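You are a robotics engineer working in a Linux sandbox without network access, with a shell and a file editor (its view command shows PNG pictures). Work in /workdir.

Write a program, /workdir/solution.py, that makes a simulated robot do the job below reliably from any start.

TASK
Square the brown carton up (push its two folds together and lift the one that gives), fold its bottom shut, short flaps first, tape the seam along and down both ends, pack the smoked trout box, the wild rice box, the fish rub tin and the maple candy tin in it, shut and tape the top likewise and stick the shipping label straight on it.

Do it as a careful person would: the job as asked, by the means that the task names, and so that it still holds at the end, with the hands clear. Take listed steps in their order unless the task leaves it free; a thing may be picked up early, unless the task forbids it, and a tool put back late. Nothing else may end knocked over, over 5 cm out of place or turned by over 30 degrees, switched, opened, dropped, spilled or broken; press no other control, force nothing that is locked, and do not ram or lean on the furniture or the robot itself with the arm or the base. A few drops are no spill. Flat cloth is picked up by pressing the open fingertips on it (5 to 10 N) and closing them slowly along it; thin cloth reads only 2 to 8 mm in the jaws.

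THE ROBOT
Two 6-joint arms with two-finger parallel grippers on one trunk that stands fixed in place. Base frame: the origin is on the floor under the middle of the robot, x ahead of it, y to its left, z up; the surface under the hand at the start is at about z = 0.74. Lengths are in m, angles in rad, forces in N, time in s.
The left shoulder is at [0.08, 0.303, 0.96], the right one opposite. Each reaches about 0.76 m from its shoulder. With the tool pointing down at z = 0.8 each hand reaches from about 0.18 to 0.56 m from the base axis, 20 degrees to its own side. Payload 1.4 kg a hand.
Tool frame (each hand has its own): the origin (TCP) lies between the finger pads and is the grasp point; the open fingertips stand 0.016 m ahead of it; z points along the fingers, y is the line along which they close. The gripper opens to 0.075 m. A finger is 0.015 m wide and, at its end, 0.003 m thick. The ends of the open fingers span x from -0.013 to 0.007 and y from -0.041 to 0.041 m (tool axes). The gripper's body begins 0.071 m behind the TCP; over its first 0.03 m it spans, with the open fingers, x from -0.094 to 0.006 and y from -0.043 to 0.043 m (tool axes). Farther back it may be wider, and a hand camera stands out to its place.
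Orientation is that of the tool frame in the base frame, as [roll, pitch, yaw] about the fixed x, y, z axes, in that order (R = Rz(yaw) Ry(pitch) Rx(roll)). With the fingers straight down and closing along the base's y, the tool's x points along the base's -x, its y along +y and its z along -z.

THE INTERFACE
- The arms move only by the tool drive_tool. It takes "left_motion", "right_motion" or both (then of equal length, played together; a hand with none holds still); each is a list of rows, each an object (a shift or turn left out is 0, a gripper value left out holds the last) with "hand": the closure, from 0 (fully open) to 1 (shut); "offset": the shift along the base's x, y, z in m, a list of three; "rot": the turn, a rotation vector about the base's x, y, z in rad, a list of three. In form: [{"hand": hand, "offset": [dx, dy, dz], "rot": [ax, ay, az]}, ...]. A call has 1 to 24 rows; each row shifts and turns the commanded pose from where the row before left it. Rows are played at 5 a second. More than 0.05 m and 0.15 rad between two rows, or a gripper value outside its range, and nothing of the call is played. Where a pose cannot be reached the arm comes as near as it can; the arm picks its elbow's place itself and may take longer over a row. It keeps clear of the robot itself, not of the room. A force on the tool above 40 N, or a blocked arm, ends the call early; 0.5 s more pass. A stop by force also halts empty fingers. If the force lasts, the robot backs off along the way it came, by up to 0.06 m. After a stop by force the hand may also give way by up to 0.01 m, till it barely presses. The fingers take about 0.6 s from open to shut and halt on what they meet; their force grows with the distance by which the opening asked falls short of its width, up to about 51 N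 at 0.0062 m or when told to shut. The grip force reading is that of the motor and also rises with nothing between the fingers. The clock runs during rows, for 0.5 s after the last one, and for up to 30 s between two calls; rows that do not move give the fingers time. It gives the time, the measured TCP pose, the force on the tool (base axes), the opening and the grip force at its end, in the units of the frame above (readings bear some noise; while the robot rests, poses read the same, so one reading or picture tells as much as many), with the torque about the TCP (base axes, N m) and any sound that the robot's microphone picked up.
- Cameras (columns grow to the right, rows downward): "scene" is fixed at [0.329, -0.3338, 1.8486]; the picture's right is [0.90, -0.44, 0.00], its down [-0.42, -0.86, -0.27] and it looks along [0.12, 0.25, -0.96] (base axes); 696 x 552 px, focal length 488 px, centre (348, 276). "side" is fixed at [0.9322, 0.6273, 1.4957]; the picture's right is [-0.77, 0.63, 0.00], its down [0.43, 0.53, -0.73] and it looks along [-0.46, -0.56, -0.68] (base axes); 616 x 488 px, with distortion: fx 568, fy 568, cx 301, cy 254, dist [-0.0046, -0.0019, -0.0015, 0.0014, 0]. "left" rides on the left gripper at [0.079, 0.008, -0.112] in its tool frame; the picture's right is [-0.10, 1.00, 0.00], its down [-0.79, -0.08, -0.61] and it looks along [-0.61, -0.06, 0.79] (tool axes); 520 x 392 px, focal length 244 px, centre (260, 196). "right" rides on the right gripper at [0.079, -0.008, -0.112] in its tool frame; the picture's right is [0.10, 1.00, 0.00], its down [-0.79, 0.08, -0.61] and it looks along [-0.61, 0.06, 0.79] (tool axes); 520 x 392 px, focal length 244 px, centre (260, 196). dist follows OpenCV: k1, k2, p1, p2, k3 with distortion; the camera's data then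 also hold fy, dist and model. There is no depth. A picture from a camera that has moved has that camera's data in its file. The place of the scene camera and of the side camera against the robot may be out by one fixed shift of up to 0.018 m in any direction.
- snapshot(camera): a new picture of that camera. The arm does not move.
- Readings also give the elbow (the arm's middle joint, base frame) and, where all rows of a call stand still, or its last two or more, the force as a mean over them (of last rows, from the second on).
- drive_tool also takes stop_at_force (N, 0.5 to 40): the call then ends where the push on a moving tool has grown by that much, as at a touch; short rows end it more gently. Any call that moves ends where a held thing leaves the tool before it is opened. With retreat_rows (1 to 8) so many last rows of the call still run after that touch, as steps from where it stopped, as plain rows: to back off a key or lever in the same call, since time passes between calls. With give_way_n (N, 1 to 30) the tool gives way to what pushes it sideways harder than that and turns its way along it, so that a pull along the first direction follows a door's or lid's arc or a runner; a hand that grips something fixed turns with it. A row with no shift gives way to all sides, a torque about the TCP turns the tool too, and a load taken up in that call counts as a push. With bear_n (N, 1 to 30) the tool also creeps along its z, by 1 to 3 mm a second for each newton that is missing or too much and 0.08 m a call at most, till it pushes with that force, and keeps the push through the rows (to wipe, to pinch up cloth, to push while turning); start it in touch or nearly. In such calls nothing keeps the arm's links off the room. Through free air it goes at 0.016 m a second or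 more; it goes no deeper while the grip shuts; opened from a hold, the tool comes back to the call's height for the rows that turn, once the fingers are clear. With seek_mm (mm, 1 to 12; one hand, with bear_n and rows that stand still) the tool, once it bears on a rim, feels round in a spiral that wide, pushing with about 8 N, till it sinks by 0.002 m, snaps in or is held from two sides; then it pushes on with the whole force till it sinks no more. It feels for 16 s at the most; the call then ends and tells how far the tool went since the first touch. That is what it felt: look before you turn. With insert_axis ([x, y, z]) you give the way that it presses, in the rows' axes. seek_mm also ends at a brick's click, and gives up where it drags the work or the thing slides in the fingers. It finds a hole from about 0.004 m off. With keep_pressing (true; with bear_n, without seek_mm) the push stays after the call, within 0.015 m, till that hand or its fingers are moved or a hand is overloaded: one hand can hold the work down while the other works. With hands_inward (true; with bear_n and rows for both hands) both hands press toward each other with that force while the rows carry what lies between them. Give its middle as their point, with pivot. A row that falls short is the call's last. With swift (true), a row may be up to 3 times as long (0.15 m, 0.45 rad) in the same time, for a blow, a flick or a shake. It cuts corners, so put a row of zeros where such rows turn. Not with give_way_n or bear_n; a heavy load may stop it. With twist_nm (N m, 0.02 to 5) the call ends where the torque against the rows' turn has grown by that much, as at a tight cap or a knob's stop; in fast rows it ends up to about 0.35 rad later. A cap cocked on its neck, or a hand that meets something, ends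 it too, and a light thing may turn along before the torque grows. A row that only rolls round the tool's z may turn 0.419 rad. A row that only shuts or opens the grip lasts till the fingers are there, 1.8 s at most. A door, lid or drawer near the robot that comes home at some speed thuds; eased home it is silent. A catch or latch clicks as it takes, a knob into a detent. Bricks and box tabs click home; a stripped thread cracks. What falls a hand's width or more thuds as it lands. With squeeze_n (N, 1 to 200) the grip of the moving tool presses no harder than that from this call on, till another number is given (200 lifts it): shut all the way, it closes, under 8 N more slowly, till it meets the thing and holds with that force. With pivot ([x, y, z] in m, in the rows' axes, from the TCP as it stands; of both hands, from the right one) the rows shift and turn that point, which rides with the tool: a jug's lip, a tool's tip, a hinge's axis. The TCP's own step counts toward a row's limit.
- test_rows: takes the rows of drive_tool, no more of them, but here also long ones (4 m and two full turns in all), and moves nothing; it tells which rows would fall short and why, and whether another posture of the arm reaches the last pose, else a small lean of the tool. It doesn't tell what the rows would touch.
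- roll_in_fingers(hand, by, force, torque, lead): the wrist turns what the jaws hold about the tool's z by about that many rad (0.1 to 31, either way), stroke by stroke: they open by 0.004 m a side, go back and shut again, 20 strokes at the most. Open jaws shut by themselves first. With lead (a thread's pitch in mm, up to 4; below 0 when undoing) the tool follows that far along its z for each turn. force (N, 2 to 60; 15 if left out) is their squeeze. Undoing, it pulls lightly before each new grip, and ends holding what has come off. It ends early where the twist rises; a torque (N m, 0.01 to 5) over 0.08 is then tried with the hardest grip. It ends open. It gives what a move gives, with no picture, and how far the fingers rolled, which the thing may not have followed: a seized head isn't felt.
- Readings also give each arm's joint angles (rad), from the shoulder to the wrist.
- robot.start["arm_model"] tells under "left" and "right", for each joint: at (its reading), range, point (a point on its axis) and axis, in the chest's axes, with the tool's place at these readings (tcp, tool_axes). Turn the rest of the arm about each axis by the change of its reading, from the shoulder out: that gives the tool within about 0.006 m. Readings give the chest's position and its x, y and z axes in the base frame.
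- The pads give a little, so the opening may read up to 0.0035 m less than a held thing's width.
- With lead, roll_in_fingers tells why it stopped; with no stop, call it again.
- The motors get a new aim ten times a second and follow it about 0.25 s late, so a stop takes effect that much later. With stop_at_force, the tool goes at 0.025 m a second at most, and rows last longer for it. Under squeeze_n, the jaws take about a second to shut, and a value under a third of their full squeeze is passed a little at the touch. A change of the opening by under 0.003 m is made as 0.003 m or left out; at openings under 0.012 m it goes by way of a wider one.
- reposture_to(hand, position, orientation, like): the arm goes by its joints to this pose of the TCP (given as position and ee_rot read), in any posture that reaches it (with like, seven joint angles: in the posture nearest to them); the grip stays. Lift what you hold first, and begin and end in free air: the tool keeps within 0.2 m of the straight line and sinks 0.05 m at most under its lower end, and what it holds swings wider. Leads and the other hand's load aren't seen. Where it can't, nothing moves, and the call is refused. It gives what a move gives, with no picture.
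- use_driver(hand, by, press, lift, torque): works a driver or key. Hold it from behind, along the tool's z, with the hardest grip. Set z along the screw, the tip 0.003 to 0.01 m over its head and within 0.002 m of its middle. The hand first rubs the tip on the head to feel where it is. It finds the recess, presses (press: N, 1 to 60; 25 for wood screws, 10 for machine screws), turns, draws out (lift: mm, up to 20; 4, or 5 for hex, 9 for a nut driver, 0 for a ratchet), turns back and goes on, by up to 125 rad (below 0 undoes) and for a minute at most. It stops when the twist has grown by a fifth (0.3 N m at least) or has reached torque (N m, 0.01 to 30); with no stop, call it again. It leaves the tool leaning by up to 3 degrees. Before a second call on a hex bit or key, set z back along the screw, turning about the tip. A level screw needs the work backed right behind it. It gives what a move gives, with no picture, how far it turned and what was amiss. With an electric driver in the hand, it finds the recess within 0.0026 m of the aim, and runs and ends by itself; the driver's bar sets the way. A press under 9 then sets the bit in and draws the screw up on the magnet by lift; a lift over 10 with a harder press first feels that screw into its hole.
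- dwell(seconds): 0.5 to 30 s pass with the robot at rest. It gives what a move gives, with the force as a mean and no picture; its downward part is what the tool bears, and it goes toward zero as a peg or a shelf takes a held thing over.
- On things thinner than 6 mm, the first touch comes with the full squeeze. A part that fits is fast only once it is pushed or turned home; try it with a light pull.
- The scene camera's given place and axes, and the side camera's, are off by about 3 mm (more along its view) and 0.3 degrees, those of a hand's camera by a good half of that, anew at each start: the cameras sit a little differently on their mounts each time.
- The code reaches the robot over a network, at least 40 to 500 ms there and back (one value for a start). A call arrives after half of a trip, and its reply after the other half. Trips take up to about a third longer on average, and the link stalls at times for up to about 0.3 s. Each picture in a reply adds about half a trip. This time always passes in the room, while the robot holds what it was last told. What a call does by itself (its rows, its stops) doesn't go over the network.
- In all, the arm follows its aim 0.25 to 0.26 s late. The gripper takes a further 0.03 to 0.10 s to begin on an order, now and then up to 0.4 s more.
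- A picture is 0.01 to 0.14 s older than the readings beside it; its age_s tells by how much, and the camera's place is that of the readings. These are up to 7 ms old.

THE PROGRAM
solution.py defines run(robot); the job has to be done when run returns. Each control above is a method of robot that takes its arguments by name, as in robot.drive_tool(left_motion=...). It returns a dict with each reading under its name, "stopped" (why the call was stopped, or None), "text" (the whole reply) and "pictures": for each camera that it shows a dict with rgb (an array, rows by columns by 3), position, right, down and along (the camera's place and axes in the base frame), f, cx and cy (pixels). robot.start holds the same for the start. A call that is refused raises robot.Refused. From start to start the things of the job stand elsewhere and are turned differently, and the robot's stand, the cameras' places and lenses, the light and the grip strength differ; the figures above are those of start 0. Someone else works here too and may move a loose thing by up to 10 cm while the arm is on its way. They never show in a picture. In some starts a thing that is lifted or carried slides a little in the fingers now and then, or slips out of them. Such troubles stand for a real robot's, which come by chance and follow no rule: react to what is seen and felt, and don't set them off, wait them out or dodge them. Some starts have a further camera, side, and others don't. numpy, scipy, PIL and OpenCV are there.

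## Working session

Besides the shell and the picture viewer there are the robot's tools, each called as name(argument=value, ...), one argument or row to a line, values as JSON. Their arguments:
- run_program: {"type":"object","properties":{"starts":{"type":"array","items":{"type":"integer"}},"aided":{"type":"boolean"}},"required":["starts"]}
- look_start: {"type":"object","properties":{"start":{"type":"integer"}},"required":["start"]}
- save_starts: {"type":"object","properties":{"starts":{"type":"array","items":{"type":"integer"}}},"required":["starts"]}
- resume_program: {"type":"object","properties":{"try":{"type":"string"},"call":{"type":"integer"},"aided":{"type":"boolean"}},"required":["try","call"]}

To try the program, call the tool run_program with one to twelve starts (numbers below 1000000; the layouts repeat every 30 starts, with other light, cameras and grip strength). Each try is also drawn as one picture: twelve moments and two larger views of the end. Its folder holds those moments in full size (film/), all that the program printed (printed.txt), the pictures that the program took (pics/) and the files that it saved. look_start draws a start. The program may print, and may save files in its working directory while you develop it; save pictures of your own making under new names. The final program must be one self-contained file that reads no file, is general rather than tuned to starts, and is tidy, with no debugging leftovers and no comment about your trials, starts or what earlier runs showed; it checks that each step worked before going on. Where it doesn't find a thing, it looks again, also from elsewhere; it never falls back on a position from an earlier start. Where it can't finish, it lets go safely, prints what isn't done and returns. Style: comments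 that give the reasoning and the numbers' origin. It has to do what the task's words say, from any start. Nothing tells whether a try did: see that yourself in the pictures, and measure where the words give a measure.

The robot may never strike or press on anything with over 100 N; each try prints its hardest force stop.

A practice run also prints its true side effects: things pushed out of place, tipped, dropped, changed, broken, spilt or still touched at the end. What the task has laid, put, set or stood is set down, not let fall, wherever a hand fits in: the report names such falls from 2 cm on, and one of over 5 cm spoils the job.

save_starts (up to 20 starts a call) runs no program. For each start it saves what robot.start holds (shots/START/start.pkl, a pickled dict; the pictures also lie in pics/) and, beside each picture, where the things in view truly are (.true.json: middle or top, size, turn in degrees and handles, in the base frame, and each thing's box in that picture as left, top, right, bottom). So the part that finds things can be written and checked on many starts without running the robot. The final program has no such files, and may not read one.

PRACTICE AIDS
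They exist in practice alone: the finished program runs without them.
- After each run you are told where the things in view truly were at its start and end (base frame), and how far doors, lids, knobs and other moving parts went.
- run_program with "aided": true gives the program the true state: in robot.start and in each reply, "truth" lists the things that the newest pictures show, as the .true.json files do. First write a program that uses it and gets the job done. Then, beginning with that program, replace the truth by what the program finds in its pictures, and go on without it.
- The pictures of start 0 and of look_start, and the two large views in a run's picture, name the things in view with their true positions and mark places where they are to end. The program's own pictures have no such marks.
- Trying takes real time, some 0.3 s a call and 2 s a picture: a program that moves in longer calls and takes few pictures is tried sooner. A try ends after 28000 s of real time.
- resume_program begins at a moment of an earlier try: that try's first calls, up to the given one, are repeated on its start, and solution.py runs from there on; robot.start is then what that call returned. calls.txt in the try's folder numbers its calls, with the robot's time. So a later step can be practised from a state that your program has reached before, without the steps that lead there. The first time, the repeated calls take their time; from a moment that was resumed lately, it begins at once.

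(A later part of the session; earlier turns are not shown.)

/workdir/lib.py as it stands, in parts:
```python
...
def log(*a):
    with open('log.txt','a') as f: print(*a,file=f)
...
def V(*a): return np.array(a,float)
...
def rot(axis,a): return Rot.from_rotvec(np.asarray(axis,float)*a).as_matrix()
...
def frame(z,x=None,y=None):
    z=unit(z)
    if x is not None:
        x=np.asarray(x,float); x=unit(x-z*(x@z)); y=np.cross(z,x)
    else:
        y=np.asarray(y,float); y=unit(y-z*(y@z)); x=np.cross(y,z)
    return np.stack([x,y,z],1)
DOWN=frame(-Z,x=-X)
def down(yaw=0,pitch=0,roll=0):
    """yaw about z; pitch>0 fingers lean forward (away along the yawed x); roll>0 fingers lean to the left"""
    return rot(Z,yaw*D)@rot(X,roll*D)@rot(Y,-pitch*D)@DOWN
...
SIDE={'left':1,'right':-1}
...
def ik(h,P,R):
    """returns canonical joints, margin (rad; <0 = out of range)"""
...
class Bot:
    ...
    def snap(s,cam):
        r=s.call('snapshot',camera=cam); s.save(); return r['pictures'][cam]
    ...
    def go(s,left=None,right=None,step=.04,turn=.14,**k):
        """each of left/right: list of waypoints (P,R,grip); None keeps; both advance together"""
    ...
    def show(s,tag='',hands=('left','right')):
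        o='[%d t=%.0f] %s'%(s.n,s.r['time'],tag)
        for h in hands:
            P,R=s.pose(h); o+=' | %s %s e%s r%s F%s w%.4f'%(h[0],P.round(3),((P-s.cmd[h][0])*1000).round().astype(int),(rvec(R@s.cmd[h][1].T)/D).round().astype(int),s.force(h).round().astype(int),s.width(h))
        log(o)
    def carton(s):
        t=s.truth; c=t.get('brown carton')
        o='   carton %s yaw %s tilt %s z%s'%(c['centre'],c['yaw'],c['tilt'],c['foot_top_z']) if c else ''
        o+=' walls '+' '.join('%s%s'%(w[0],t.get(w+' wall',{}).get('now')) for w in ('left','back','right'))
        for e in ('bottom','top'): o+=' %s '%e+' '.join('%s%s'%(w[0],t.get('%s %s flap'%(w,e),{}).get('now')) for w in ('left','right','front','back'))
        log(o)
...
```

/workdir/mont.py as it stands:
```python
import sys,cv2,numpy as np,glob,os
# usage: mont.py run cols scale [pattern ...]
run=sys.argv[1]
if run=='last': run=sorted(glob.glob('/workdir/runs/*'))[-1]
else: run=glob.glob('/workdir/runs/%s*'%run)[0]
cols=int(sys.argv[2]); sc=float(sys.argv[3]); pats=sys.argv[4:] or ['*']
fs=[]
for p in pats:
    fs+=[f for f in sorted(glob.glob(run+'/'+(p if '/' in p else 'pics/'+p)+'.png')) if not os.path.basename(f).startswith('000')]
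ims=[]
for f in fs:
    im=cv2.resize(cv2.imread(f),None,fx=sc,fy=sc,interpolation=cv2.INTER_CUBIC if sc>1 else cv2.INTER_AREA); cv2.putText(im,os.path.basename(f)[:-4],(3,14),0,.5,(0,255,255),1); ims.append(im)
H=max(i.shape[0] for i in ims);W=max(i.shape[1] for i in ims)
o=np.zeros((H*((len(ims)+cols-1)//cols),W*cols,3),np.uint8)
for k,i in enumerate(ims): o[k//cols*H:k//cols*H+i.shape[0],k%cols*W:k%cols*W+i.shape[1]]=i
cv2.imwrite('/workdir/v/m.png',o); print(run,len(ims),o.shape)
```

```bash
cd /workdir
cat > search.py <<'E'
from lib import *
import itertools
ROLLER=V(.226,-.040,0)
def gunR(m,th):
    xg=-(np.cos(th)*m+np.sin(th)*Z); yg=np.cos(th)*Z-np.sin(th)*m
    return np.stack([xg,yg,np.cross(xg,yg)],1)
def tool(roller,G,Rt,s): return roller+G@(V(s,0,0)-ROLLER),G@Rt
def clear(P,R):
    pts=np.array([[.079,0,-.112],[-.094,.045,-.08],[-.094,-.045,-.08],[0,.045,-.08],[0,-.045,-.08],[-.044,0,-.17],[0,0,0]])@R.T+P
    if pts[:,2].min()<.77: return False
    if ((pts[:,0]<.15)&(pts[:,2]<.95)&(pts[:,2]>.8)).any(): return False
    return True
res=[]
for flip,phi,s in itertools.product((0,180),(-45,-20,0,20,40,60),(.03,)):
    Rt=down(flip,phi)
    best=[]
    for psi in range(0,360,15):
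        m=V(np.cos(psi*D),np.sin(psi*D),0)
        for cx,cy in itertools.product((.34,.40,.46,.52),(-.1,-.03,.04,.11)):
            out=[]
            for top in (.845,.925):
                c=V(cx,cy,top)
                keys=[(c-m*.122-Z*.04,(100,110,125)),(c-m*.11+Z*.012,(85,70)),(c+Z*.012,(85,70,50,30)),(c+m*.11+Z*.012,(50,30,10)),(c+m*.122-Z*.04,(5,-10))]
                ms=[]
                for p,ths in keys:
                    b=-1
                    for th in ths:
                        P,R=tool(p,gunR(m,th*D),Rt,s)
                        if clear(P,R): b=max(b,ik('right',P,R)[1])
                    ms.append(b)
                    if b<-.5: break
                out.append((min(ms),np.round(ms,2).tolist()))
            best.append((round(min(o[0] for o in out),2),psi,cx,cy,out[0][1],out[1][1]))
    best.sort(reverse=True); print(flip,phi,s); [print('    ',b) for b in best[:2]]
E
python3 search.py | sed 's/np.float64//g'
```

```text
0 -45 0.03
     ((-0.54), 165, 0.46, 0.04, [-0.48, -0.38, -0.54], [-0.31, -0.38, -0.52])
     ((-0.55), 165, 0.4, 0.11, [-0.28, -0.55], [-0.14, -0.55])
0 -20 0.03
     ((-0.51), 180, 0.34, 0.04, [-0.05, -0.51], [-0.05, -0.51])
     ((-0.51), 105, 0.46, 0.04, [-0.51], [-0.51])
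0 0 0.03
     ((-0.53), 180, 0.46, -0.1, [-0.53], [-0.52])
     ((-0.59), 180, 0.46, -0.03, [-0.59], [-0.58])
0 20 0.03
     ((-0.5), 60, 0.52, -0.1, [-0.26, -0.5], [-0.26, -0.5])
     ((-0.51), 90, 0.52, -0.03, [-0.51], [-0.51])
0 40 0.03
     ((-0.51), 165, 0.34, 0.11, [-0.51], [-0.51])
     ((-0.52), 90, 0.46, 0.04, [-0.52], [-0.52])
0 60 0.03
     ((-0.5), 120, 0.34, -0.03, [-0.5], [-0.5])
     ((-0.5), 75, 0.52, -0.03, [-0.5], [-0.5])
180 -45 0.03
     ((-0.52), 120, 0.52, -0.1, [0.35, 0.79, 0.83, 0.45, -0.49], [-0.41, 0.22, 0.48, -0.36, -0.52])
     ((-0.58), 30, 0.34, -0.1, [-0.54], [-0.58])
180 -20 0.03
     ((0.41), 120, 0.52, -0.1, [0.88, 1.17, 1.17, 0.8, 0.41], [0.88, 1.09, 1.15, 0.8, 0.41])
     ((0.37), 120, 0.52, -0.03, [1.02, 1.27, 1.27, 0.74, 0.37], [0.94, 0.98, 0.96, 0.64, 0.37])
180 0 0.03
     ((0.52), 105, 0.52, -0.1, [0.52, 0.78, 0.78, 0.79, 0.58], [0.85, 1.04, 1.09, 0.79, 0.58])
     ((0.48), 120, 0.52, -0.03, [0.62, 0.82, 0.8, 0.77, 0.48], [0.91, 1.13, 1.12, 0.96, 0.58])
180 20 0.03
     ((0.32), 135, 0.52, 0.11, [0.33, 0.32, 0.33, 0.49, 0.44], [0.5, 0.58, 0.58, 0.67, 0.56])
     ((0.19), 135, 0.52, 0.04, [0.27, 0.23, 0.19, 0.28, 0.19], [0.44, 0.5, 0.49, 0.52, 0.37])
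180 40 0.03
     ((-0.13), 150, 0.52, 0.11, [0.14, -0.03, -0.13, 0.13, 0.08], [0.22, 0.15, 0.09, 0.36, 0.28])
     ((-0.16), 135, 0.52, 0.11, [0.0, -0.16, 0.05, 0.37, 0.35], [0.12, 0.04, 0.27, 0.56, 0.5])
180 60 0.03
     ((-0.38), 135, 0.52, 0.11, [-0.08, -0.38, -0.21, 0.32, 0.36], [-0.08, -0.25, -0.05, 0.49, 0.49])
     ((-0.51), 120, 0.52, 0.11, [-0.49, -0.51], [-0.42, -0.35, 0.17, 0.55, 0.45])
```

```bash
cd /workdir
cat > search2.py <<'E'
from lib import *
def clampR(h,p,lean,camout=True):
    s=SIDE[h]; u=V(np.cos(p*D),0,-np.sin(p*D)); z=-s*Y*np.sin(lean*D)+u*np.cos(lean*D)
    return frame(z,x=s*Y if camout else -s*Y)
for camout in (True,False):
  for lean in (35,50,65):
    for x,cy in ((.32,0),(.40,0),(.48,0),(.40,.08),(.40,-.08)):
        o=''
        for z in (.81,.87,.93):
            ok=[p for p in range(-60,160,5) if min(ik(h,V(x,cy+.11*s,z)-.016*clampR(h,p,lean,camout)[:,2],clampR(h,p,lean,camout))[1] for h,s in SIDE.items())>.03]
            o+='  z%.2f %s'%(z,(min(ok),max(ok)) if ok else None)
        print(camout,lean,x,cy,o)
E
python3 search2.py
```

```text
True 35 0.32 0   z0.81 (45, 140)  z0.87 (35, 130)  z0.93 (25, 120)
True 35 0.4 0   z0.81 (30, 125)  z0.87 (20, 120)  z0.93 (10, 110)
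True 35 0.48 0   z0.81 (25, 110)  z0.87 (15, 105)  z0.93 (5, 100)
True 35 0.4 0.08   z0.81 (30, 120)  z0.87 (25, 115)  z0.93 (20, 105)
True 35 0.4 -0.08   z0.81 (30, 120)  z0.87 (25, 115)  z0.93 (20, 105)
True 50 0.32 0   z0.81 (50, 145)  z0.87 (45, 140)  z0.93 (30, 130)
True 50 0.4 0   z0.81 (35, 130)  z0.87 (25, 125)  z0.93 (15, 115)
True 50 0.48 0   z0.81 (25, 115)  z0.87 (15, 110)  z0.93 (5, 105)
True 50 0.4 0.08   z0.81 (30, 125)  z0.87 (20, 115)  z0.93 (10, 105)
True 50 0.4 -0.08   z0.81 (30, 125)  z0.87 (20, 115)  z0.93 (10, 105)
True 65 0.32 0   z0.81 (45, 150)  z0.87 (45, 145)  z0.93 (35, 135)
True 65 0.4 0   z0.81 (35, 135)  z0.87 (25, 130)  z0.93 (15, 125)
True 65 0.48 0   z0.81 (20, 120)  z0.87 (15, 115)  z0.93 (5, 110)
True 65 0.4 0.08   z0.81 (35, 120)  z0.87 (25, 115)  z0.93 (10, 105)
True 65 0.4 -0.08   z0.81 (35, 120)  z0.87 (25, 115)  z0.93 (10, 105)
False 35 0.32 0   z0.81 (40, 145)  z0.87 (40, 135)  z0.93 (30, 125)
False 35 0.4 0   z0.81 (30, 130)  z0.87 (20, 125)  z0.93 (10, 115)
False 35 0.48 0   z0.81 (20, 115)  z0.87 (15, 110)  z0.93 (5, 105)
False 35 0.4 0.08   z0.81 (30, 125)  z0.87 (20, 120)  z0.93 (10, 110)
False 35 0.4 -0.08   z0.81 (30, 125)  z0.87 (20, 120)  z0.93 (10, 110)
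False 50 0.32 0   z0.81 (40, 155)  z0.87 (30, 145)  z0.93 (20, 135)
False 50 0.4 0   z0.81 (30, 140)  z0.87 (20, 130)  z0.93 (10, 125)
False 50 0.48 0   z0.81 (15, 120)  z0.87 (10, 115)  z0.93 (0, 110)
False 50 0.4 0.08   z0.81 (30, 130)  z0.87 (20, 120)  z0.93 (10, 110)
False 50 0.4 -0.08   z0.81 (30, 130)  z0.87 (20, 120)  z0.93 (10, 110)
False 65 0.32 0   z0.81 (35, 155)  z0.87 (25, 155)  z0.93 (15, 145)
False 65 0.4 0   z0.81 (25, 145)  z0.87 (15, 140)  z0.93 (5, 130)
False 65 0.48 0   z0.81 (10, 130)  z0.87 (5, 125)  z0.93 (-5, 120)
False 65 0.4 0.08   z0.81 (30, 70)  z0.87 (20, 70)  z0.93 (5, 70)
False 65 0.4 -0.08   z0.81 (30, 70)  z0.87 (20, 70)  z0.93 (5, 70)
```

```bash
cd /workdir; cat >> lib.py <<'E'
def clampR(h,p,lean=55):
    s=SIDE[h]; u=V(np.cos(p*D),0,-np.sin(p*D)); z=-s*Y*np.sin(lean*D)+u*np.cos(lean*D)
    return frame(z,x=s*Y)
def clamp(c,p,half,g=0,lean=55):
    o={}
    for h,s in SIDE.items():
        R=clampR(h,p,lean); o[h]=(c+s*Y*half-R@V(-.013,0,.016),R,g)
    return o
def both(ws): return {h:[w[h] for w in ws] for h in SIDE}
E
cat > solution.py <<'E'
import sys; sys.path.insert(0,'/workdir')
from lib import *
def run(robot):
    b=Bot(robot,'/workdir/runs/007_start17/state_038.pkl'); b.n=39
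    c=V(.484,-.036,.83)
    b.go(**both([clamp(c+V(-.03,0,.1),30,.17),clamp(c,22,.145)])); b.show(); b.snap('side')
    b.go(**both([clamp(c,22,.09)]),step=.01); b.show(); b.carton()
    ws=[]
    for a in range(0,91,10):
        cc=V(.484-.06*a/90,-.03,.75+.08*np.cos(a*D)+.13*np.sin(a*D)+.012); ws.append(clamp(cc,22+a,.09))
    b.go(**both(ws[:5]),step=.015,turn=.1); b.show(); b.carton(); b.snap('side')
    b.go(**both(ws[5:]),step=.015,turn=.1); b.show(); b.carton()
    cc[2]=.875
    b.go(**both([clamp(cc,112,.09)]),step=.008); b.show(); b.carton(); b.snap('side')
    b.go(**both([clamp(cc,112,.15)]),step=.012); b.show(); b.carton()
    b.go(**both([clamp(cc+V(-.03,0,.05),90,.22)])); b.snap('side');b.snap('scene'); b.carton()
    log(b.truth)
E
```

```text
(no output)
```

resume_program(
  try="007_start17",
  call=39,
  aided=true,
)

```text
start 17: the program ran to its end; ended at 76 s after 12 calls; force stops 0; side effects: none; picture: runs/008_start17/film.png
truly, at the start (base frame, m): brown carton middle [0.48, 0.0, 0.742], turned -90.0 degrees; smoked trout box middle [0.364, 0.272, 0.754], turned -78.0 degrees; brown carton inside top [0.435, 0.0, 0.823], turned -90.0 degrees; wild rice box middle [0.477, 0.293, 0.758], turned 51.0 degrees; fish rub tin middle [0.635, 0.278, 0.759], turned 116.0 degrees; maple candy tin middle [0.61, 0.19, 0.759], turned 130.0 degrees; shipping label middle [0.485, -0.53, 0.815], turned -90.0 degrees; brown carton back bottom flap middle [0.389, -0.16, 0.751], turned to 0.0 degrees (shut 90.0, open 0.0); brown carton right bottom flap middle [0.393, -0.19, 0.745], turned to -0.0 degrees (shut 90.0, open 0.0); brown carton front bottom flap middle [0.389, 0.0, 0.742], turned to 0.0 degrees (shut 90.0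, open 0.0); brown carton left bottom flap middle [0.393, 0.03, 0.748], turned to 0.0 degrees (shut 90.0, open 0.0); brown carton back wall middle [0.48, -0.16, 0.751], turned to 178.0 degrees (shut 90.0, open 0.0); brown carton right wall middle [0.48, -0.19, 0.745], turned to 2.0 degrees (shut 90.0, open 0.0); brown carton left wall middle [0.48, 0.03, 0.748], turned to 2.0 degrees (shut 90.0, open 0.0); brown carton back top flap middle [0.571, -0.16, 0.751], turned to 0.0 degrees (shut 90.0, open 0.0); brown carton right top flap middle [0.568, -0.19, 0.745], turned to -0.0 degrees (shut 90.0, open 0.0)
truly, at the end (base frame, m): brown carton middle [0.494, -0.031, 0.871], turned -90.0 degrees; smoked trout box middle [0.364, 0.272, 0.754], turned -78.0 degrees; brown carton inside top [0.575, -0.031, 0.916], turned -90.0 degrees; wild rice box middle [0.477, 0.293, 0.758], turned 51.0 degrees; fish rub tin middle [0.635, 0.278, 0.759], turned 116.0 degrees; maple candy tin middle [0.614, 0.205, 0.759], turned 135.0 degrees; shipping label middle [0.485, -0.53, 0.815], turned -90.0 degrees; blue tape gun middle [0.479, -0.373, 0.769], turned -3.0 degrees; brown carton right bottom flap middle [0.576, -0.141, 0.959], turned to 1.5 degrees (shut 90.0, open 0.0); brown carton left bottom flap middle [0.575, 0.081, 0.959], turned to 1.4 degrees (shut 90.0, open 0.0); brown carton right wall middle [0.576, -0.142, 0.871], turned to 90.8 degrees (shut 90.0, open 0.0); brown carton left wall middle [0.575, 0.082, 0.871], turned to 90.8 degrees (shut 90.0, open 0.0); brown carton right top flap middle [0.576, -0.142, 0.784], turned to -0.0 degrees (shut 90.0, open 0.0); brown carton front bottom flap middle [0.494, -0.031, 0.963], turned to 0.3 degrees (shut 90.0, open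 0.0); brown carton left top flap middle [0.575, 0.081, 0.784], turned to 1.3 degrees (shut 90.0, open 0.0); brown carton front top flap middle [0.494, -0.031, 0.78], turned to 1.1 degrees (shut 90.0, open 0.0)
truly, parts that move: brown carton back bottom flap turns from 90 (shut) to 0 (open) degrees: 0 at the start, 0 to 0 on the way, 0 at the end; brown carton right bottom flap turns from 90 (shut) to 0 (open) degrees: -0 at the start, -0 to 3.9 on the way, 1.5 at the end; brown carton front bottom flap turns from 90 (shut) to 0 (open) degrees: 0 at the start, 0 to 0.3 on the way, 0.3 at the end; brown carton left bottom flap turns from 90 (shut) to 0 (open) degrees: 0 at the start, 0 to 4.2 on the way, 1.4 at the end; brown carton back wall turns from 90 (shut) to 0 (open) degrees: 178 at the start, 89.1 to 178 on the way, 89.1 at the end; brown carton right wall turns from 90 (shut) to 0 (open) degrees: 2 at the start, 2 to 90.9 on the way, 90.8 at the end; brown carton left wall turns from 90 (shut) to 0 (open) degrees: 2 at the start, 2 to 90.9 on the way, 90.8 at the end; brown carton back top flap turns from 90 (shut) to 0 (open) degrees: 0 at the start, 0 to 0 on the way, 0 at the end
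```

```bash
cd /workdir; ./last; python3 mont.py last 5 .65
```

```text
/workdir/runs/008_start17
[40 t=64]  | l [0.483 0.132 0.83 ] e[-2  2  1] r[0 1 0] F[-2  1  3] w0.0750 | r [ 0.482 -0.204  0.831] e[-3 -2  1] r[0 0 0] F[-2 -1  3] w0.0750
[42 t=66]  | l [0.492 0.091 0.832] e[ 7 16  2] r[ 1 -1  3] F[-2  6  4] w0.0748 | r [ 0.492 -0.165  0.832] e[  7 -19   3] r[-1 -1 -4] F[-1 -6  3] w0.0748
   carton [0.494, -0.037, 0.742] yaw -91.0 tilt 0 z[0.74, 0.743] walls l89.2 b90.8 r89.2 bottom l2.4 r1.1 f0.3 b0.0 top l1.3 r-0.0 f0.1 b0.0
[43 t=69]  | l [0.461 0.099 0.888] e[  3  19 -18] r[4 1 3] F[ 1  5 -2] w0.0750 | r [ 0.46  -0.158  0.888] e[  2 -17 -17] r[-4  0 -3] F[-3 -5 -3] w0.0750
   carton [0.415, -0.03, 0.817] yaw -90.0 tilt 35 z[0.785, 0.848] walls l89.1 b90.9 r89.1 bottom l4.0 r3.7 f0.3 b0.0 top l1.3 r-0.0 f0.1 b0.0
[45 t=72]  | l [0.424 0.099 0.885] e[ 0 18 -6] r[4 0 1] F[-6  5  0] w0.0750 | r [ 0.422 -0.159  0.884] e[ -1 -19  -6] r[-5 -1  0] F[-7 -6  1] w0.0750
   carton [0.392, -0.032, 0.855] yaw -90.0 tilt 62 z[0.81, 0.9] walls l90.8 b89.2 r90.8 bottom l3.7 r3.5 f0.3 b0.0 top l1.3 r-0.0 f2.5 b0.0
[46 t=73]  | l [0.426 0.099 0.872] e[ 3 19 -1] r[ 4 -1  1] F[3 6 3] w0.0750 | r [ 0.426 -0.159  0.873] e[  2 -19  -1] r[-5 -1  0] F[ 0 -5  2] w0.0750
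   carton [0.393, -0.032, 0.855] yaw -90.0 tilt 62 z[0.81, 0.901] walls l90.9 b89.1 r90.9 bottom l4.2 r3.9 f0.3 b0.0 top l1.3 r-0.0 f3.0 b0.0
[48 t=74]  | l [0.421 0.143 0.874] e[-2  2  0] r[1 0 0] F[-4 -1 -1] w0.0750 | r [ 0.421 -0.2    0.875] e[-2  1  2] r[0 0 0] F[-6  2  0] w0.0750
   carton [0.494, -0.031, 0.871] yaw -90.0 tilt 90 z[0.821, 0.922] walls l90.8 b89.1 r90.8 bottom l1.4 r1.5 f0.3 b0.0 top l1.3 r-0.0 f1.1 b0.0
   carton [0.494, -0.031, 0.871] yaw -90.0 tilt 90 z[0.821, 0.922] walls l90.8 b89.1 r90.8 bottom l1.4 r1.5 f0.3 b0.0 top l1.3 r-0.0 f1.1 b0.0
{'brown carton': {'name': 'brown carton', 'centre': [0.494, -0.031, 0.871], 'size': [0.22, 0.101, 0.004], 'yaw': -90.0, 'tilt': 90, 'foot_top_z': [0.821, 0.922]}, 'smoked trout box': {'name': 'smoked trout box', 'centre'
/workdir/runs/008_start17 5 (359, 2260, 3)
```

View /workdir/v/m.png

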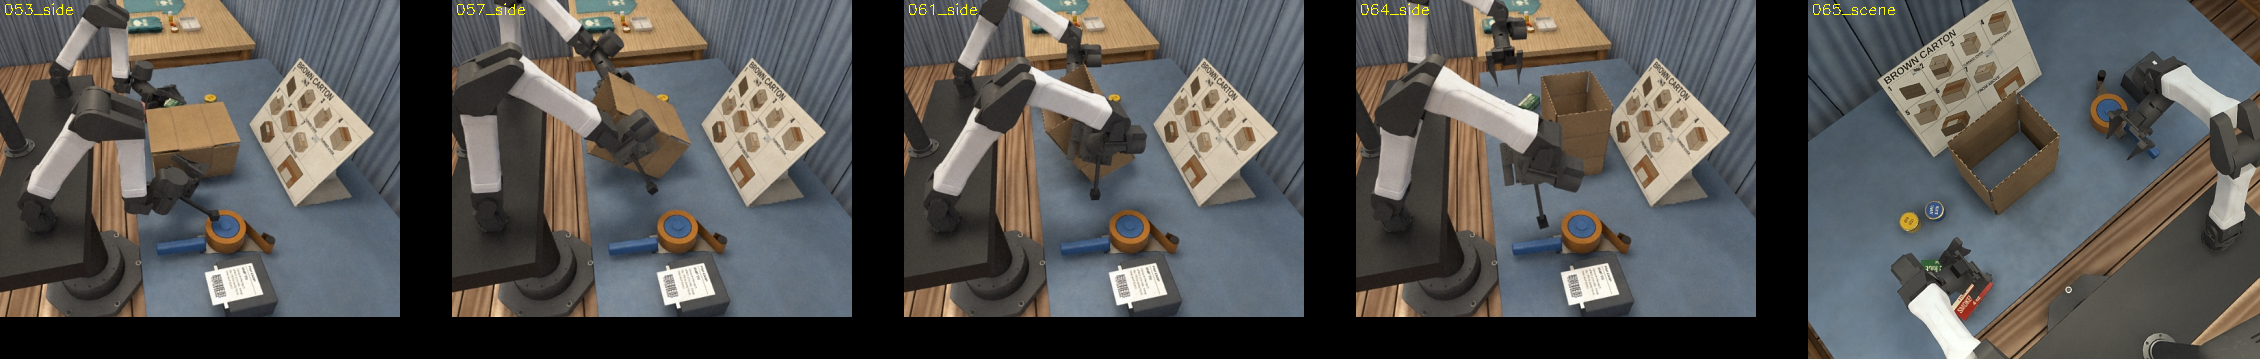

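```bash
cd /workdir; cat > solution.py <<'E'
import sys; sys.path.insert(0,'/workdir')
from lib import *
def run(robot):
    b=Bot(robot,'/workdir/runs/007_start17/state_038.pkl'); b.n=39
    c=V(.484,-.036,.83)
    b.go(**both([clamp(c+V(-.03,0,.1),30,.17),clamp(c,22,.145)]));
    b.go(**both([clamp(c,22,.085)]),step=.01); b.show(); b.carton()
    ws=[]
    for a in range(0,91,10):
        cc=V(.484-.06*a/90,-.02,.75+.08*np.cos(a*D)+.13*np.sin(a*D)+.045); ws.append(clamp(cc,22+a,.085))
    for i in (0,2,4,6,8):
        b.go(**both(ws[i:i+2]),step=.015,turn=.1); b.show(); b.carton()
    b.snap('side')
    cc[2]=.87
    b.go(**both([clamp(cc,112,.085)]),step=.008); b.show(); b.carton()
    b.go(**both([clamp(cc,112,.15)]),step=.012); b.show(); b.carton()
    b.go(**both([clamp(cc+V(-.03,0,.08),70,.22)])); b.snap('side');b.snap('scene'); b.carton()
E
```

```text
(no output)
```

resume_program(
  try="007_start17",
  call=39,
  aided=true,
)

```text
start 17: the program ran to its end; ended at 80 s after 13 calls; force stops 0; side effects: none; picture: runs/009_start17/film.png
truly, at the start (base frame, m): brown carton middle [0.48, 0.0, 0.742], turned -90.0 degrees; smoked trout box middle [0.364, 0.272, 0.754], turned -78.0 degrees; brown carton inside top [0.435, 0.0, 0.823], turned -90.0 degrees; wild rice box middle [0.477, 0.293, 0.758], turned 51.0 degrees; fish rub tin middle [0.635, 0.278, 0.759], turned 116.0 degrees; maple candy tin middle [0.61, 0.19, 0.759], turned 130.0 degrees; shipping label middle [0.485, -0.53, 0.815], turned -90.0 degrees; brown carton back bottom flap middle [0.389, -0.16, 0.751], turned to 0.0 degrees (shut 90.0, open 0.0); brown carton right bottom flap middle [0.393, -0.19, 0.745], turned to -0.0 degrees (shut 90.0,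 open 0.0); brown carton front bottom flap middle [0.389, 0.0, 0.742], turned to 0.0 degrees (shut 90.0, open 0.0); brown carton left bottom flap middle [0.393, 0.03, 0.748], turned to 0.0 degrees (shut 90.0, open 0.0); brown carton back wall middle [0.48, -0.16, 0.751], turned to 178.0 degrees (shut 90.0, open 0.0); brown carton right wall middle [0.48, -0.19, 0.745], turned to 2.0 degrees (shut 90.0, open 0.0); brown carton left wall middle [0.48, 0.03, 0.748], turned to 2.0 degrees (shut 90.0, open 0.0); brown carton back top flap middle [0.571, -0.16, 0.751], turned to 0.0 degrees (shut 90.0, open 0.0); brown carton right top flap middle [0.568, -0.19, 0.745], turned to -0.0 degrees (shut 90.0, open 0.0)
truly, at the end (base frame, m): brown carton middle [0.292, -0.034, 0.871], turned -53.0 degrees; smoked trout box middle [0.364, 0.272, 0.754], turned -78.0 degrees; brown carton inside top [0.357, 0.015, 0.916], turned -53.0 degrees; wild rice box middle [0.477, 0.293, 0.758], turned 51.0 degrees; fish rub tin middle [0.635, 0.278, 0.759], turned 116.0 degrees; maple candy tin middle [0.614, 0.205, 0.759], turned 135.0 degrees; shipping label middle [0.485, -0.53, 0.815], turned -90.0 degrees; brown carton right bottom flap middle [0.437, -0.106, 0.959], turned to 1.4 degrees (shut 90.0, open 0.0); brown carton left bottom flap middle [0.306, 0.072, 0.959], turned to 1.4 degrees (shut 90.0, open 0.0); brown carton right wall middle [0.437, -0.107, 0.871], turned to 64.5 degrees (shut 90.0, open 0.0); brown carton left wall middle [0.306, 0.073, 0.871], turned to 64.5 degrees (shut 90.0, open 0.0); brown carton right top flap middle [0.437, -0.107, 0.784], turned to -0.0 degrees (shut 90.0, open 0.0); brown carton back bottom flap middle [0.452, 0.0, 0.963], turned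 to -0.5 degrees (shut 90.0, open 0.0); blue tape gun middle [0.479, -0.373, 0.769], turned -3.0 degrees; brown carton left top flap middle [0.306, 0.073, 0.784], turned to 0.7 degrees (shut 90.0, open 0.0); brown carton back wall middle [0.452, 0.0, 0.871], turned to 115.5 degrees (shut 90.0, open 0.0)
truly, parts that move: brown carton back bottom flap turns from 90 (shut) to 0 (open) degrees: 0 at the start, -0.5 to 0 on the way, -0.5 at the end; brown carton right bottom flap turns from 90 (shut) to 0 (open) degrees: -0 at the start, -0 to 5.3 on the way, 1.4 at the end; brown carton front bottom flap turns from 90 (shut) to 0 (open) degrees: 0 at the start, 0 to 0.3 on the way, 0.3 at the end; brown carton left bottom flap turns from 90 (shut) to 0 (open) degrees: 0 at the start, 0 to 5.6 on the way, 1.4 at the end; brown carton back wall turns from 90 (shut) to 0 (open) degrees: 178 at the start, 90.7 to 178 on the way, 115.5 at the end; brown carton right wall turns from 90 (shut) to 0 (open) degrees: 2 at the start, 2 to 89.3 on the way, 64.5 at the end; brown carton left wall turns from 90 (shut) to 0 (open) degrees: 2 at the start, 2 to 89.3 on the way, 64.5 at the end; brown carton back top flap turns from 90 (shut) to 0 (open) degrees: 0 at the start, 0 to 0 on the way, 0 at the end
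```

```bash
cd /workdir; ./last; python3 mont.py last 5 .65
```

```text
/workdir/runs/009_start17
[41 t=66]  | l [0.494 0.091 0.831] e[ 9 21  2] r[ 1 -1  4] F[-2  7  3] w0.0748 | r [ 0.494 -0.164  0.833] e[  9 -23   3] r[-1 -1 -5] F[-1 -7  4] w0.0748
   carton [0.497, -0.037, 0.742] yaw -91.0 tilt 0 z[0.74, 0.743] walls l89.3 b90.7 r89.3 bottom l4.2 r2.9 f0.3 b0.0 top l1.3 r-0.0 f0.1 b0.0
[42 t=68]  | l [0.484 0.106 0.879] e[  5  20 -16] r[3 1 4] F[ 0  4 -3] w0.0750 | r [ 0.484 -0.15   0.88 ] e[  6 -24 -16] r[-2  1 -5] F[ 0 -4 -4] w0.0750
   carton [0.458, -0.022, 0.779] yaw -91.0 tilt 17 z[0.761, 0.797] walls l88.6 b91.4 r88.6 bottom l5.0 r4.7 f0.3 b0.0 top l1.3 r-0.0 f0.1 b0.0
[43 t=69]  | l [0.47  0.108 0.909] e[  5  22 -19] r[4 1 4] F[ 0  5 -3] w0.0750 | r [ 0.469 -0.148  0.908] e[  4 -23 -20] r[-4  1 -4] F[-1 -5 -2] w0.0750
   carton [0.411, -0.02, 0.82] yaw -90.0 tilt 37 z[0.786, 0.855] walls l87.9 b92.1 r87.9 bottom l5.6 r5.3 f0.3 b0.0 top l1.3 r-0.0 f0.1 b0.0
[44 t=71]  | l [0.457 0.109 0.935] e[  6  23 -10] r[ 5 -1  3] F[-2  6  1] w0.0748 | r [ 0.455 -0.148  0.933] e[  4 -23 -11] r[-5  0 -3] F[-5 -4 -2] w0.0750
   carton [0.343, -0.018, 0.865] yaw -87.0 tilt 68 z[0.814, 0.916] walls l84.5 b95.5 r84.5 bottom l3.6 r4.6 f0.3 b0.0 top l1.3 r-0.0 f0.1 b0.0
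[45 t=72]  | l [0.437 0.094 0.941] e[ 0  8 -2] r[ 2 -1  1] F[-3  2 -2] w0.0750 | r [ 0.439 -0.134  0.941] e[ 2 -9 -2] r[-2 -1 -1] F[-3 -1 -2] w0.0750
   carton [0.327, -0.016, 0.875] yaw -63.0 tilt 66 z[0.811, 0.939] walls l58.7 b121.3 r58.7 bottom l1.4 r4.9 f0.3 b-0.5 top l0.9 r-0.0 f0.1 b0.0
[46 t=74]  | l [0.422 0.089 0.924] e[-2  3  0] r[1 0 0] F[-7  0  0] w0.0750 | r [ 0.422 -0.13   0.922] e[-2 -4 -2] r[-1 -1  0] F[-3  1  0] w0.0750
   carton [0.294, -0.014, 0.869] yaw -55.0 tilt 79 z[0.819, 0.918] walls l53.7 b126.3 r53.7 bottom l1.4 r1.8 f0.3 b-0.5 top l0.7 r-0.0 f0.1 b0.0
[48 t=76]  | l [0.426 0.088 0.872] e[2 3 4] r[ 1 -1  0] F[1 0 2] w0.0750 | r [ 0.424 -0.128  0.872] e[ 0 -3  3] r[-1 -1  0] F[-4  0  1] w0.0750
   carton [0.293, -0.027, 0.871] yaw -50.0 tilt 90 z[0.821, 0.922] walls l53.6 b126.4 r53.6 bottom l1.4 r1.4 f0.3 b-0.5 top l0.7 r-0.0 f0.1 b0.0
[49 t=78]  | l [0.422 0.15  0.87 ] e[-1 -1  2] r[0 0 0] F[-2 -1  1] w0.0750 | r [ 0.422 -0.188  0.871] e[-1  3  3] r[0 0 0] F[-3  1  0] w0.0750
   carton [0.292, -0.034, 0.871] yaw -53.0 tilt 90 z[0.821, 0.922] walls l64.5 b115.5 r64.5 bottom l1.4 r1.4 f0.3 b-0.5 top l0.7 r-0.0 f0.1 b0.0
   carton [0.292, -0.034, 0.871] yaw -53.0 tilt 90 z[0.821, 0.922] walls l64.5 b115.5 r64.5 bottom l1.4 r1.4 f0.3 b-0.5 top l0.7 r-0.0 f0.1 b0.0
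/workdir/runs/009_start17 3 (359, 2260, 3)
```

```bash
cd /workdir; ls runs/009_start17/film runs/009_start17/pics; python3 mont.py last 3 1 'film/0[2-7]*'
```

```text
runs/009_start17/film:
00_44s.png
01_59s.png
02_59s.png
03_66s.png
04_66s.png
05_72s.png
06_72s.png
07_77s.png
08_77s.png
09_80s.png
10_80s.png
11_80s.png

runs/009_start17/pics:
061_side.json
061_side.png
066_side.json
066_side.png
067_scene.json
067_scene.png
/workdir/runs/009_start17 6 (800, 1920, 3)
```

View /workdir/v/m.png

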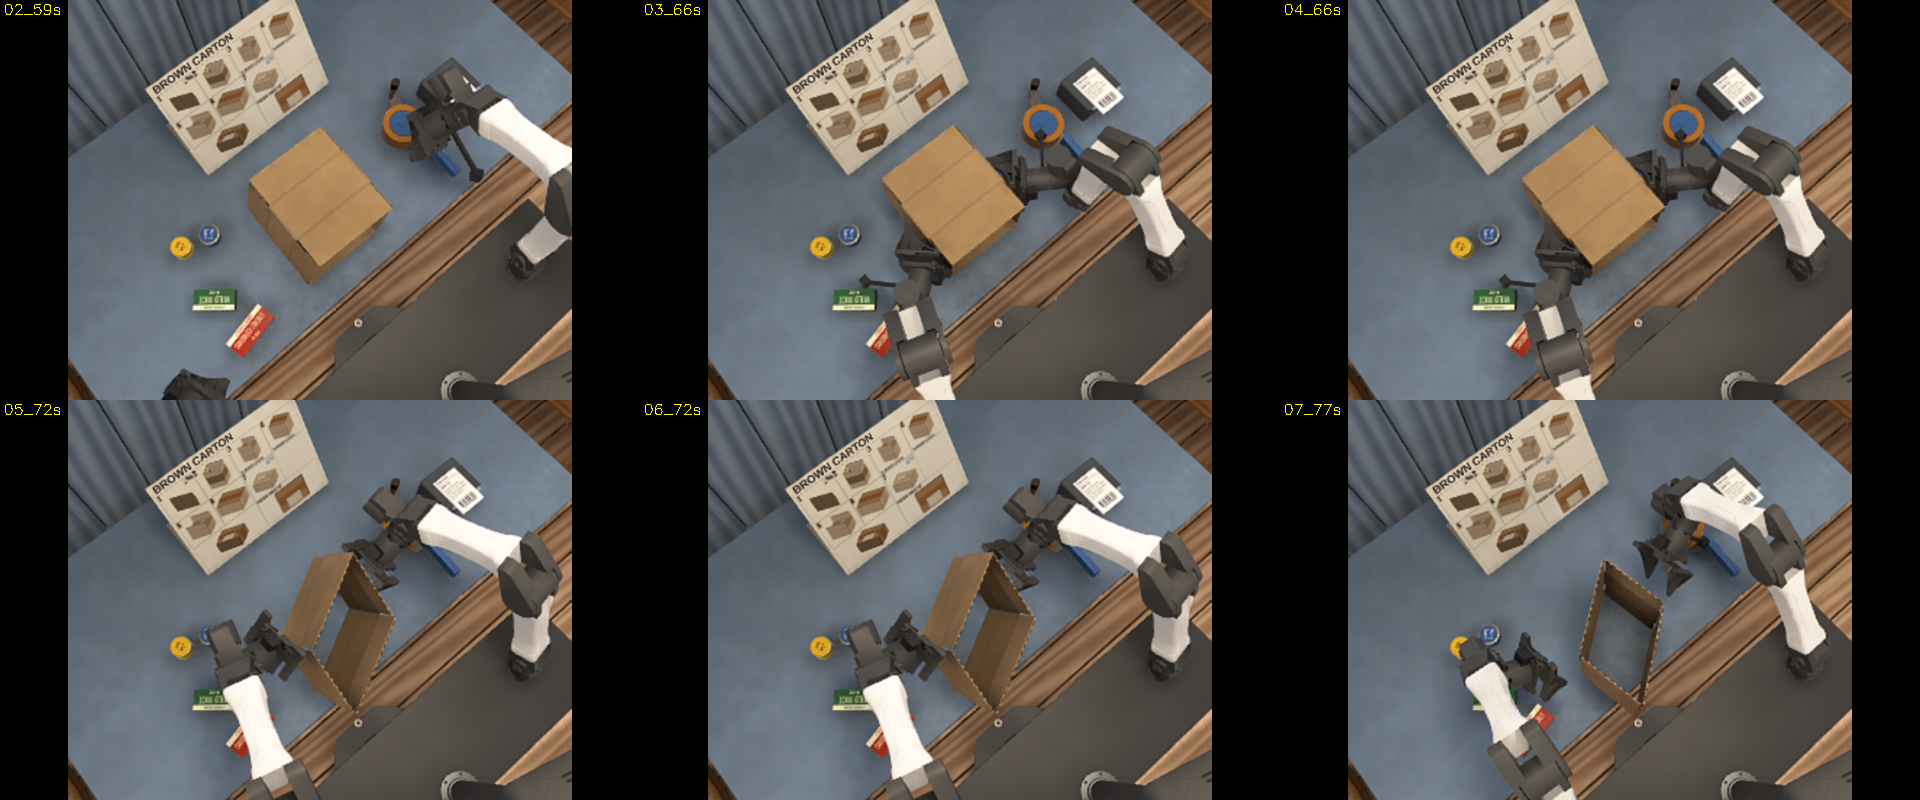

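```bash
cd /workdir
python3 -c "
from lib import *
for yaw in (0,15,30):
  for x in (.28,.33,.38,.43,.48):
    o=''
    for z in (.82,.85,.98,1.02):
        ok=[p for p in range(-30,100,5) if ik('right',V(x,-.11,z),rot(Y,-p*D)@rot(X,yaw*D)@DOWN)[1]>.03]
        o+='  z%.2f %s'%(z,(min(ok),max(ok)) if ok else None)
    print(yaw,x,o)
"
cat > solution.py <<'E'
import sys; sys.path.insert(0,'/workdir')
from lib import *
def run(robot):
    b=Bot(robot,'/workdir/runs/007_start17/state_038.pkl'); b.n=39
    def pin(c,p,g,half=.111): return {h:(c+s*Y*half,down(0,p),g) for h,s in SIDE.items()}
    c=V(.38,-.036,.825)
    b.go(**both([pin(c+V(-.07,0,.12),60,.3),pin(c+V(-.05,0,.015),65,.3),pin(c,65,.3)]),step=.03); b.show(); b.carton()
    b.go(**both([pin(c,65,1)]*5),squeeze_n=3); b.show(); b.carton(); b.snap('side'); log(b.r['left_grasp_force'])
    for x,z,p in ((.385,.88,55),(.40,.94,40),(.42,1.0,25),(.42,1.03,15),(.42,1.0,15),(.42,.98,15),(.42,.97,15)):
        b.go(**both([pin(V(x,-.03,z),p,1)]),step=.015,turn=.08); b.show(); b.carton()
    b.snap('side')
    b.go(**both([pin(V(x,-.03,z),p,.6)]*3)); b.show(); b.carton()
    b.go(**both([pin(V(x-.02,-.03,1.06),30,.6)])); b.show(); b.snap('side'); b.carton()
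E
```

```text
0 0.28   z0.82 (-30, 80)  z0.85 (-30, 80)  z0.98 (-10, 90)  z1.02 (0, 95)
0 0.33   z0.82 (-30, 75)  z0.85 (-30, 80)  z0.98 (-5, 90)  z1.02 (5, 95)
0 0.38   z0.82 (-25, 75)  z0.85 (-20, 80)  z0.98 (0, 95)  z1.02 (10, 95)
0 0.43   z0.82 (-15, 80)  z0.85 (-10, 80)  z0.98 (5, 95)  z1.02 (15, 95)
0 0.48   z0.82 (-5, 80)  z0.85 (0, 85)  z0.98 (15, 95)  z1.02 (20, 95)
15 0.28   z0.82 (-30, 60)  z0.85 (-30, 65)  z0.98 (-20, 85)  z1.02 (-10, 95)
15 0.33   z0.82 (-30, 70)  z0.85 (-30, 75)  z0.98 (-15, 95)  z1.02 (-5, 95)
15 0.38   z0.82 (-30, 70)  z0.85 (-25, 75)  z0.98 (-5, 95)  z1.02 (0, 95)
15 0.43   z0.82 (-20, 75)  z0.85 (-20, 80)  z0.98 (0, 95)  z1.02 (5, 95)
15 0.48   z0.82 (-10, 80)  z0.85 (-5, 80)  z0.98 (10, 95)  z1.02 (15, 95)
30 0.28   z0.82 (-30, 50)  z0.85 (-30, 55)  z0.98 (-30, 80)  z1.02 (-20, 90)
30 0.33   z0.82 (-30, 65)  z0.85 (-30, 70)  z0.98 (-25, 90)  z1.02 (-15, 95)
30 0.38   z0.82 (-30, 65)  z0.85 (-30, 70)  z0.98 (-15, 95)  z1.02 (-5, 95)
30 0.43   z0.82 (-25, 70)  z0.85 (-25, 75)  z0.98 (-5, 95)  z1.02 (0, 95)
30 0.48   z0.82 (-15, 75)  z0.85 (-15, 80)  z0.98 (0, 95)  z1.02 (10, 95)
```

resume_program(
  try="007_start17",
  call=39,
  aided=true,
)

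```text
start 17: the program ran to its end; ended at 79 s after 14 calls; force stops 0; side effects: none; picture: runs/010_start17/film.png
truly, at the start (base frame, m): brown carton middle [0.48, 0.0, 0.742], turned -90.0 degrees; smoked trout box middle [0.364, 0.272, 0.754], turned -78.0 degrees; brown carton inside top [0.435, 0.0, 0.823], turned -90.0 degrees; wild rice box middle [0.477, 0.293, 0.758], turned 51.0 degrees; fish rub tin middle [0.635, 0.278, 0.759], turned 116.0 degrees; maple candy tin middle [0.61, 0.19, 0.759], turned 130.0 degrees; shipping label middle [0.485, -0.53, 0.815], turned -90.0 degrees; brown carton back bottom flap middle [0.389, -0.16, 0.751], turned to 0.0 degrees (shut 90.0, open 0.0); brown carton right bottom flap middle [0.393, -0.19, 0.745], turned to -0.0 degrees (shut 90.0, open 0.0); brown carton front bottom flap middle [0.389, 0.0, 0.742], turned to 0.0 degrees (shut 90.0, open 0.0); brown carton left bottom flap middle [0.393, 0.03, 0.748], turned to 0.0 degrees (shut 90.0, open 0.0); brown carton back wall middle [0.48, -0.16, 0.751], turned to 178.0 degrees (shut 90.0, open 0.0); brown carton right wall middle [0.48, -0.19, 0.745], turned to 2.0 degrees (shut 90.0, open 0.0); brown carton left wall middle [0.48, 0.03, 0.748], turned to 2.0 degrees (shut 90.0, open 0.0); brown carton back top flap middle [0.571, -0.16, 0.751], turned to 0.0 degrees (shut 90.0, open 0.0); brown carton right top flap middle [0.568, -0.19, 0.745], turned to -0.0 degrees (shut 90.0, open 0.0)
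truly, at the end (base frame, m): brown carton middle [0.484, -0.021, 0.742], turned -91.0 degrees; smoked trout box middle [0.364, 0.272, 0.754], turned -78.0 degrees; wild rice box middle [0.477, 0.293, 0.758], turned 51.0 degrees; fish rub tin middle [0.635, 0.278, 0.759], turned 116.0 degrees; maple candy tin middle [0.614, 0.205, 0.759], turned 135.0 degrees; shipping label middle [0.485, -0.53, 0.815], turned -90.0 degrees; brown carton back bottom flap middle [0.392, -0.048, 0.903], turned to 0.0 degrees (shut 90.0, open 0.0); brown carton back wall middle [0.484, -0.05, 0.903], turned to 100.6 degrees (shut 90.0, open 0.0); brown carton left bottom flap middle [0.399, 0.079, 0.823], turned to -0.0 degrees (shut 90.0, open 0.0); brown carton right bottom flap middle [0.394, -0.145, 0.822], turned to -0.0 degrees (shut 90.0, open 0.0); brown carton left wall middle [0.487, 0.076, 0.823], turned to 79.4 degrees (shut 90.0, open 0.0); brown carton right wall middle [0.481, -0.147, 0.822], turned to 79.4 degrees (shut 90.0, open 0.0); brown carton back top flap middle [0.575, -0.052, 0.903], turned to 0.0 degrees (shut 90.0, open 0.0); brown carton left top flap middle [0.574, 0.073, 0.823], turned to 1.3 degrees (shut 90.0, open 0.0); brown carton front bottom flap middle [0.393, -0.019, 0.742], turned to 0.3 degrees (shut 90.0, open 0.0); brown carton right top flap middle [0.569, -0.149, 0.822], turned to -0.0 degrees (shut 90.0, open 0.0)
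truly, parts that move: brown carton back bottom flap turns from 90 (shut) to 0 (open) degrees: 0 at the start, 0 to 0 on the way, 0 at the end; brown carton right bottom flap turns from 90 (shut) to 0 (open) degrees: -0 at the start, -0 to -0 on the way, -0 at the end; brown carton front bottom flap turns from 90 (shut) to 0 (open) degrees: 0 at the start, 0 to 0.3 on the way, 0.3 at the end; brown carton left bottom flap turns from 90 (shut) to 0 (open) degrees: 0 at the start, 0 to 0 on the way, -0 at the end; brown carton back wall turns from 90 (shut) to 0 (open) degrees: 178 at the start, 95.1 to 178 on the way, 100.6 at the end; brown carton right wall turns from 90 (shut) to 0 (open) degrees: 2 at the start, 2 to 84.9 on the way, 79.4 at the end; brown carton left wall turns from 90 (shut) to 0 (open) degrees: 2 at the start, 2 to 84.9 on the way, 79.4 at the end; brown carton back top flap turns from 90 (shut) to 0 (open) degrees: 0 at the start, 0 to 0 on the way, 0 at the end
```

```bash
cd /workdir; ./last; python3 mont.py last 3 .8
```

```text
/workdir/runs/010_start17
  >> ["right hand out of reach, approached as far as the arm can: row 13 (row 13: the arm would meet the robot's body; short by 0.027 m and 0.017 rad)"]
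[40 t=63]  | l [0.321 0.057 0.887] e[-59 -18  62] r[-1  2 -6] F[-8  7 29] w0.0524 | r [ 0.319 -0.144  0.897] e[-61   4  72] r[1 2 0] F[-1  1  3] w0.0530
   carton [0.484, -0.021, 0.742] yaw -91.0 tilt 0 z[0.74, 0.743] walls l79.4 b100.6 r79.4 bottom l-0.0 r-0.0 f0.3 b0.0 top l1.3 r-0.0 fNone b0.0
[41 t=67]  | l [0.32  0.056 0.886] e[-60 -19  61] r[-1  2 -6] F[-8  7 27] w0.0000 | r [ 0.319 -0.144  0.896] e[-61   3  71] r[1 2 0] F[-1  2  1] w0.0000
   carton [0.484, -0.021, 0.742] yaw -91.0 tilt 0 z[0.74, 0.743] walls l79.4 b100.6 r79.4 bottom l-0.0 r-0.0 f0.3 b0.0 top l1.3 r-0.0 fNone b0.0
38.9
[43 t=69]  | l [0.329 0.083 0.916] e[-56   2  36] r[1 2 0] F[ 2 -2 -2] w0.0000 | r [ 0.322 -0.142  0.945] e[-63  -1  65] r[-1  2  0] F[-1 -1 -2] w0.0000
   carton [0.484, -0.021, 0.742] yaw -91.0 tilt 0 z[0.74, 0.743] walls l79.4 b100.6 r79.4 bottom l-0.0 r-0.0 f0.3 b0.0 top l1.3 r-0.0 fNone b0.0
[44 t=70]  | l [0.344 0.082 0.981] e[-56   1  41] r[0 1 0] F[-2  2 -2] w0.0000 | r [ 0.338 -0.141  1.008] e[-62   0  68] r[0 2 0] F[-2 -1 -2] w0.0000
   carton [0.484, -0.021, 0.742] yaw -91.0 tilt 0 z[0.74, 0.743] walls l79.4 b100.6 r79.4 bottom l-0.0 r-0.0 f0.3 b0.0 top l1.3 r-0.0 fNone b0.0
[45 t=72]  | l [0.364 0.082 1.042] e[-56   1  42] r[0 1 0] F[-4  4 -3] w0.0000 | r [ 0.358 -0.141  1.069] e[-62   0  69] r[0 2 0] F[-4 -2 -4] w0.0000
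   carton [0.484, -0.021, 0.742] yaw -91.0 tilt 0 z[0.74, 0.743] walls l79.4 b100.6 r79.4 bottom l-0.0 r-0.0 f0.3 b0.0 top l1.3 r-0.0 fNone b0.0
  >> ['right hand out of reach, approached as far as the arm can: row 2 (row 2: joint 4 at its end (1 is at the shoulder); short by 0.004 m and 0.017 rad)']
[46 t=73]  | l [0.364 0.081 1.062] e[-55   0  32] r[ 0 -3  0] F[-5  3 -5] w0.0000 | r [ 0.358 -0.141  1.086] e[-62   0  56] r[ 0 -3  0] F[-4 -1 -2] w0.0000
   carton [0.484, -0.021, 0.742] yaw -91.0 tilt 0 z[0.74, 0.743] walls l79.4 b100.6 r79.4 bottom l-0.0 r-0.0 f0.3 b0.0 top l1.3 r-0.0 fNone b0.0
[47 t=74]  | l [0.367 0.08  1.028] e[-53  -1  28] r[ 1 -2  0] F[ 2 -4  3] w0.0000 | r [ 0.358 -0.14   1.053] e[-62   1  53] r[ 0 -2  0] F[4 2 3] w0.0000
   carton [0.484, -0.021, 0.742] yaw -91.0 tilt 0 z[0.74, 0.743] walls l79.4 b100.6 r79.4 bottom l-0.0 r-0.0 f0.3 b0.0 top l1.3 r-0.0 fNone b0.0
[48 t=75]  | l [0.366 0.08  1.008] e[-54  -1  28] r[ 1 -2  0] F[ 2 -3  2] w0.0000 | r [ 0.359 -0.14   1.033] e[-61   1  53] r[ 0 -2  0] F[2 3 2] w0.0000
   carton [0.484, -0.021, 0.742] yaw -91.0 tilt 0 z[0.74, 0.743] walls l79.4 b100.6 r79.4 bottom l-0.0 r-0.0 f0.3 b0.0 top l1.3 r-0.0 fNone b0.0
[49 t=76]  | l [0.366 0.08  0.999] e[-54  -1  29] r[ 1 -2  0] F[ 2 -2  2] w0.0000 | r [ 0.359 -0.141  1.023] e[-61   0  53] r[ 0 -2  0] F[4 3 3] w0.0000
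   carton [0.484, -0.021, 0.742] yaw -91.0 tilt 0 z[0.74, 0.743] walls l79.4 b100.6 r79.4 bottom l-0.0 r-0.0 f0.3 b0.0 top l1.3 r-0.0 fNone b0.0
[51 t=78]  | l [0.366 0.08  0.998] e[-54  -1  28] r[ 1 -2  0] F[ 2 -2  0] w0.0299 | r [ 0.359 -0.141  1.023] e[-61   0  53] r[ 0 -2  0] F[1 1 1] w0.0299
   carton [0.484, -0.021, 0.742] yaw -91.0 tilt 0 z[0.74, 0.743] walls l79.4 b100.6 r79.4 bottom l-0.0 r-0.0 f0.3 b0.0 top l1.3 r-0.0 fNone b0.0
[52 t=79]  | l [0.347 0.08  1.084] e[-53  -2  24] r[ 0 -1  0] F[1 0 0] w0.0299 | r [ 0.341 -0.141  1.11 ] e[-59   0  50] r[ 0 -2  0] F[1 1 2] w0.0299
   carton [0.484, -0.021, 0.742] yaw -91.0 tilt 0 z[0.74, 0.743] walls l79.4 b100.6 r79.4 bottom l-0.0 r-0.0 f0.3 b0.0 top l1.3 r-0.0 fNone b0.0
/workdir/runs/010_start17 3 (390, 1479, 3)
```

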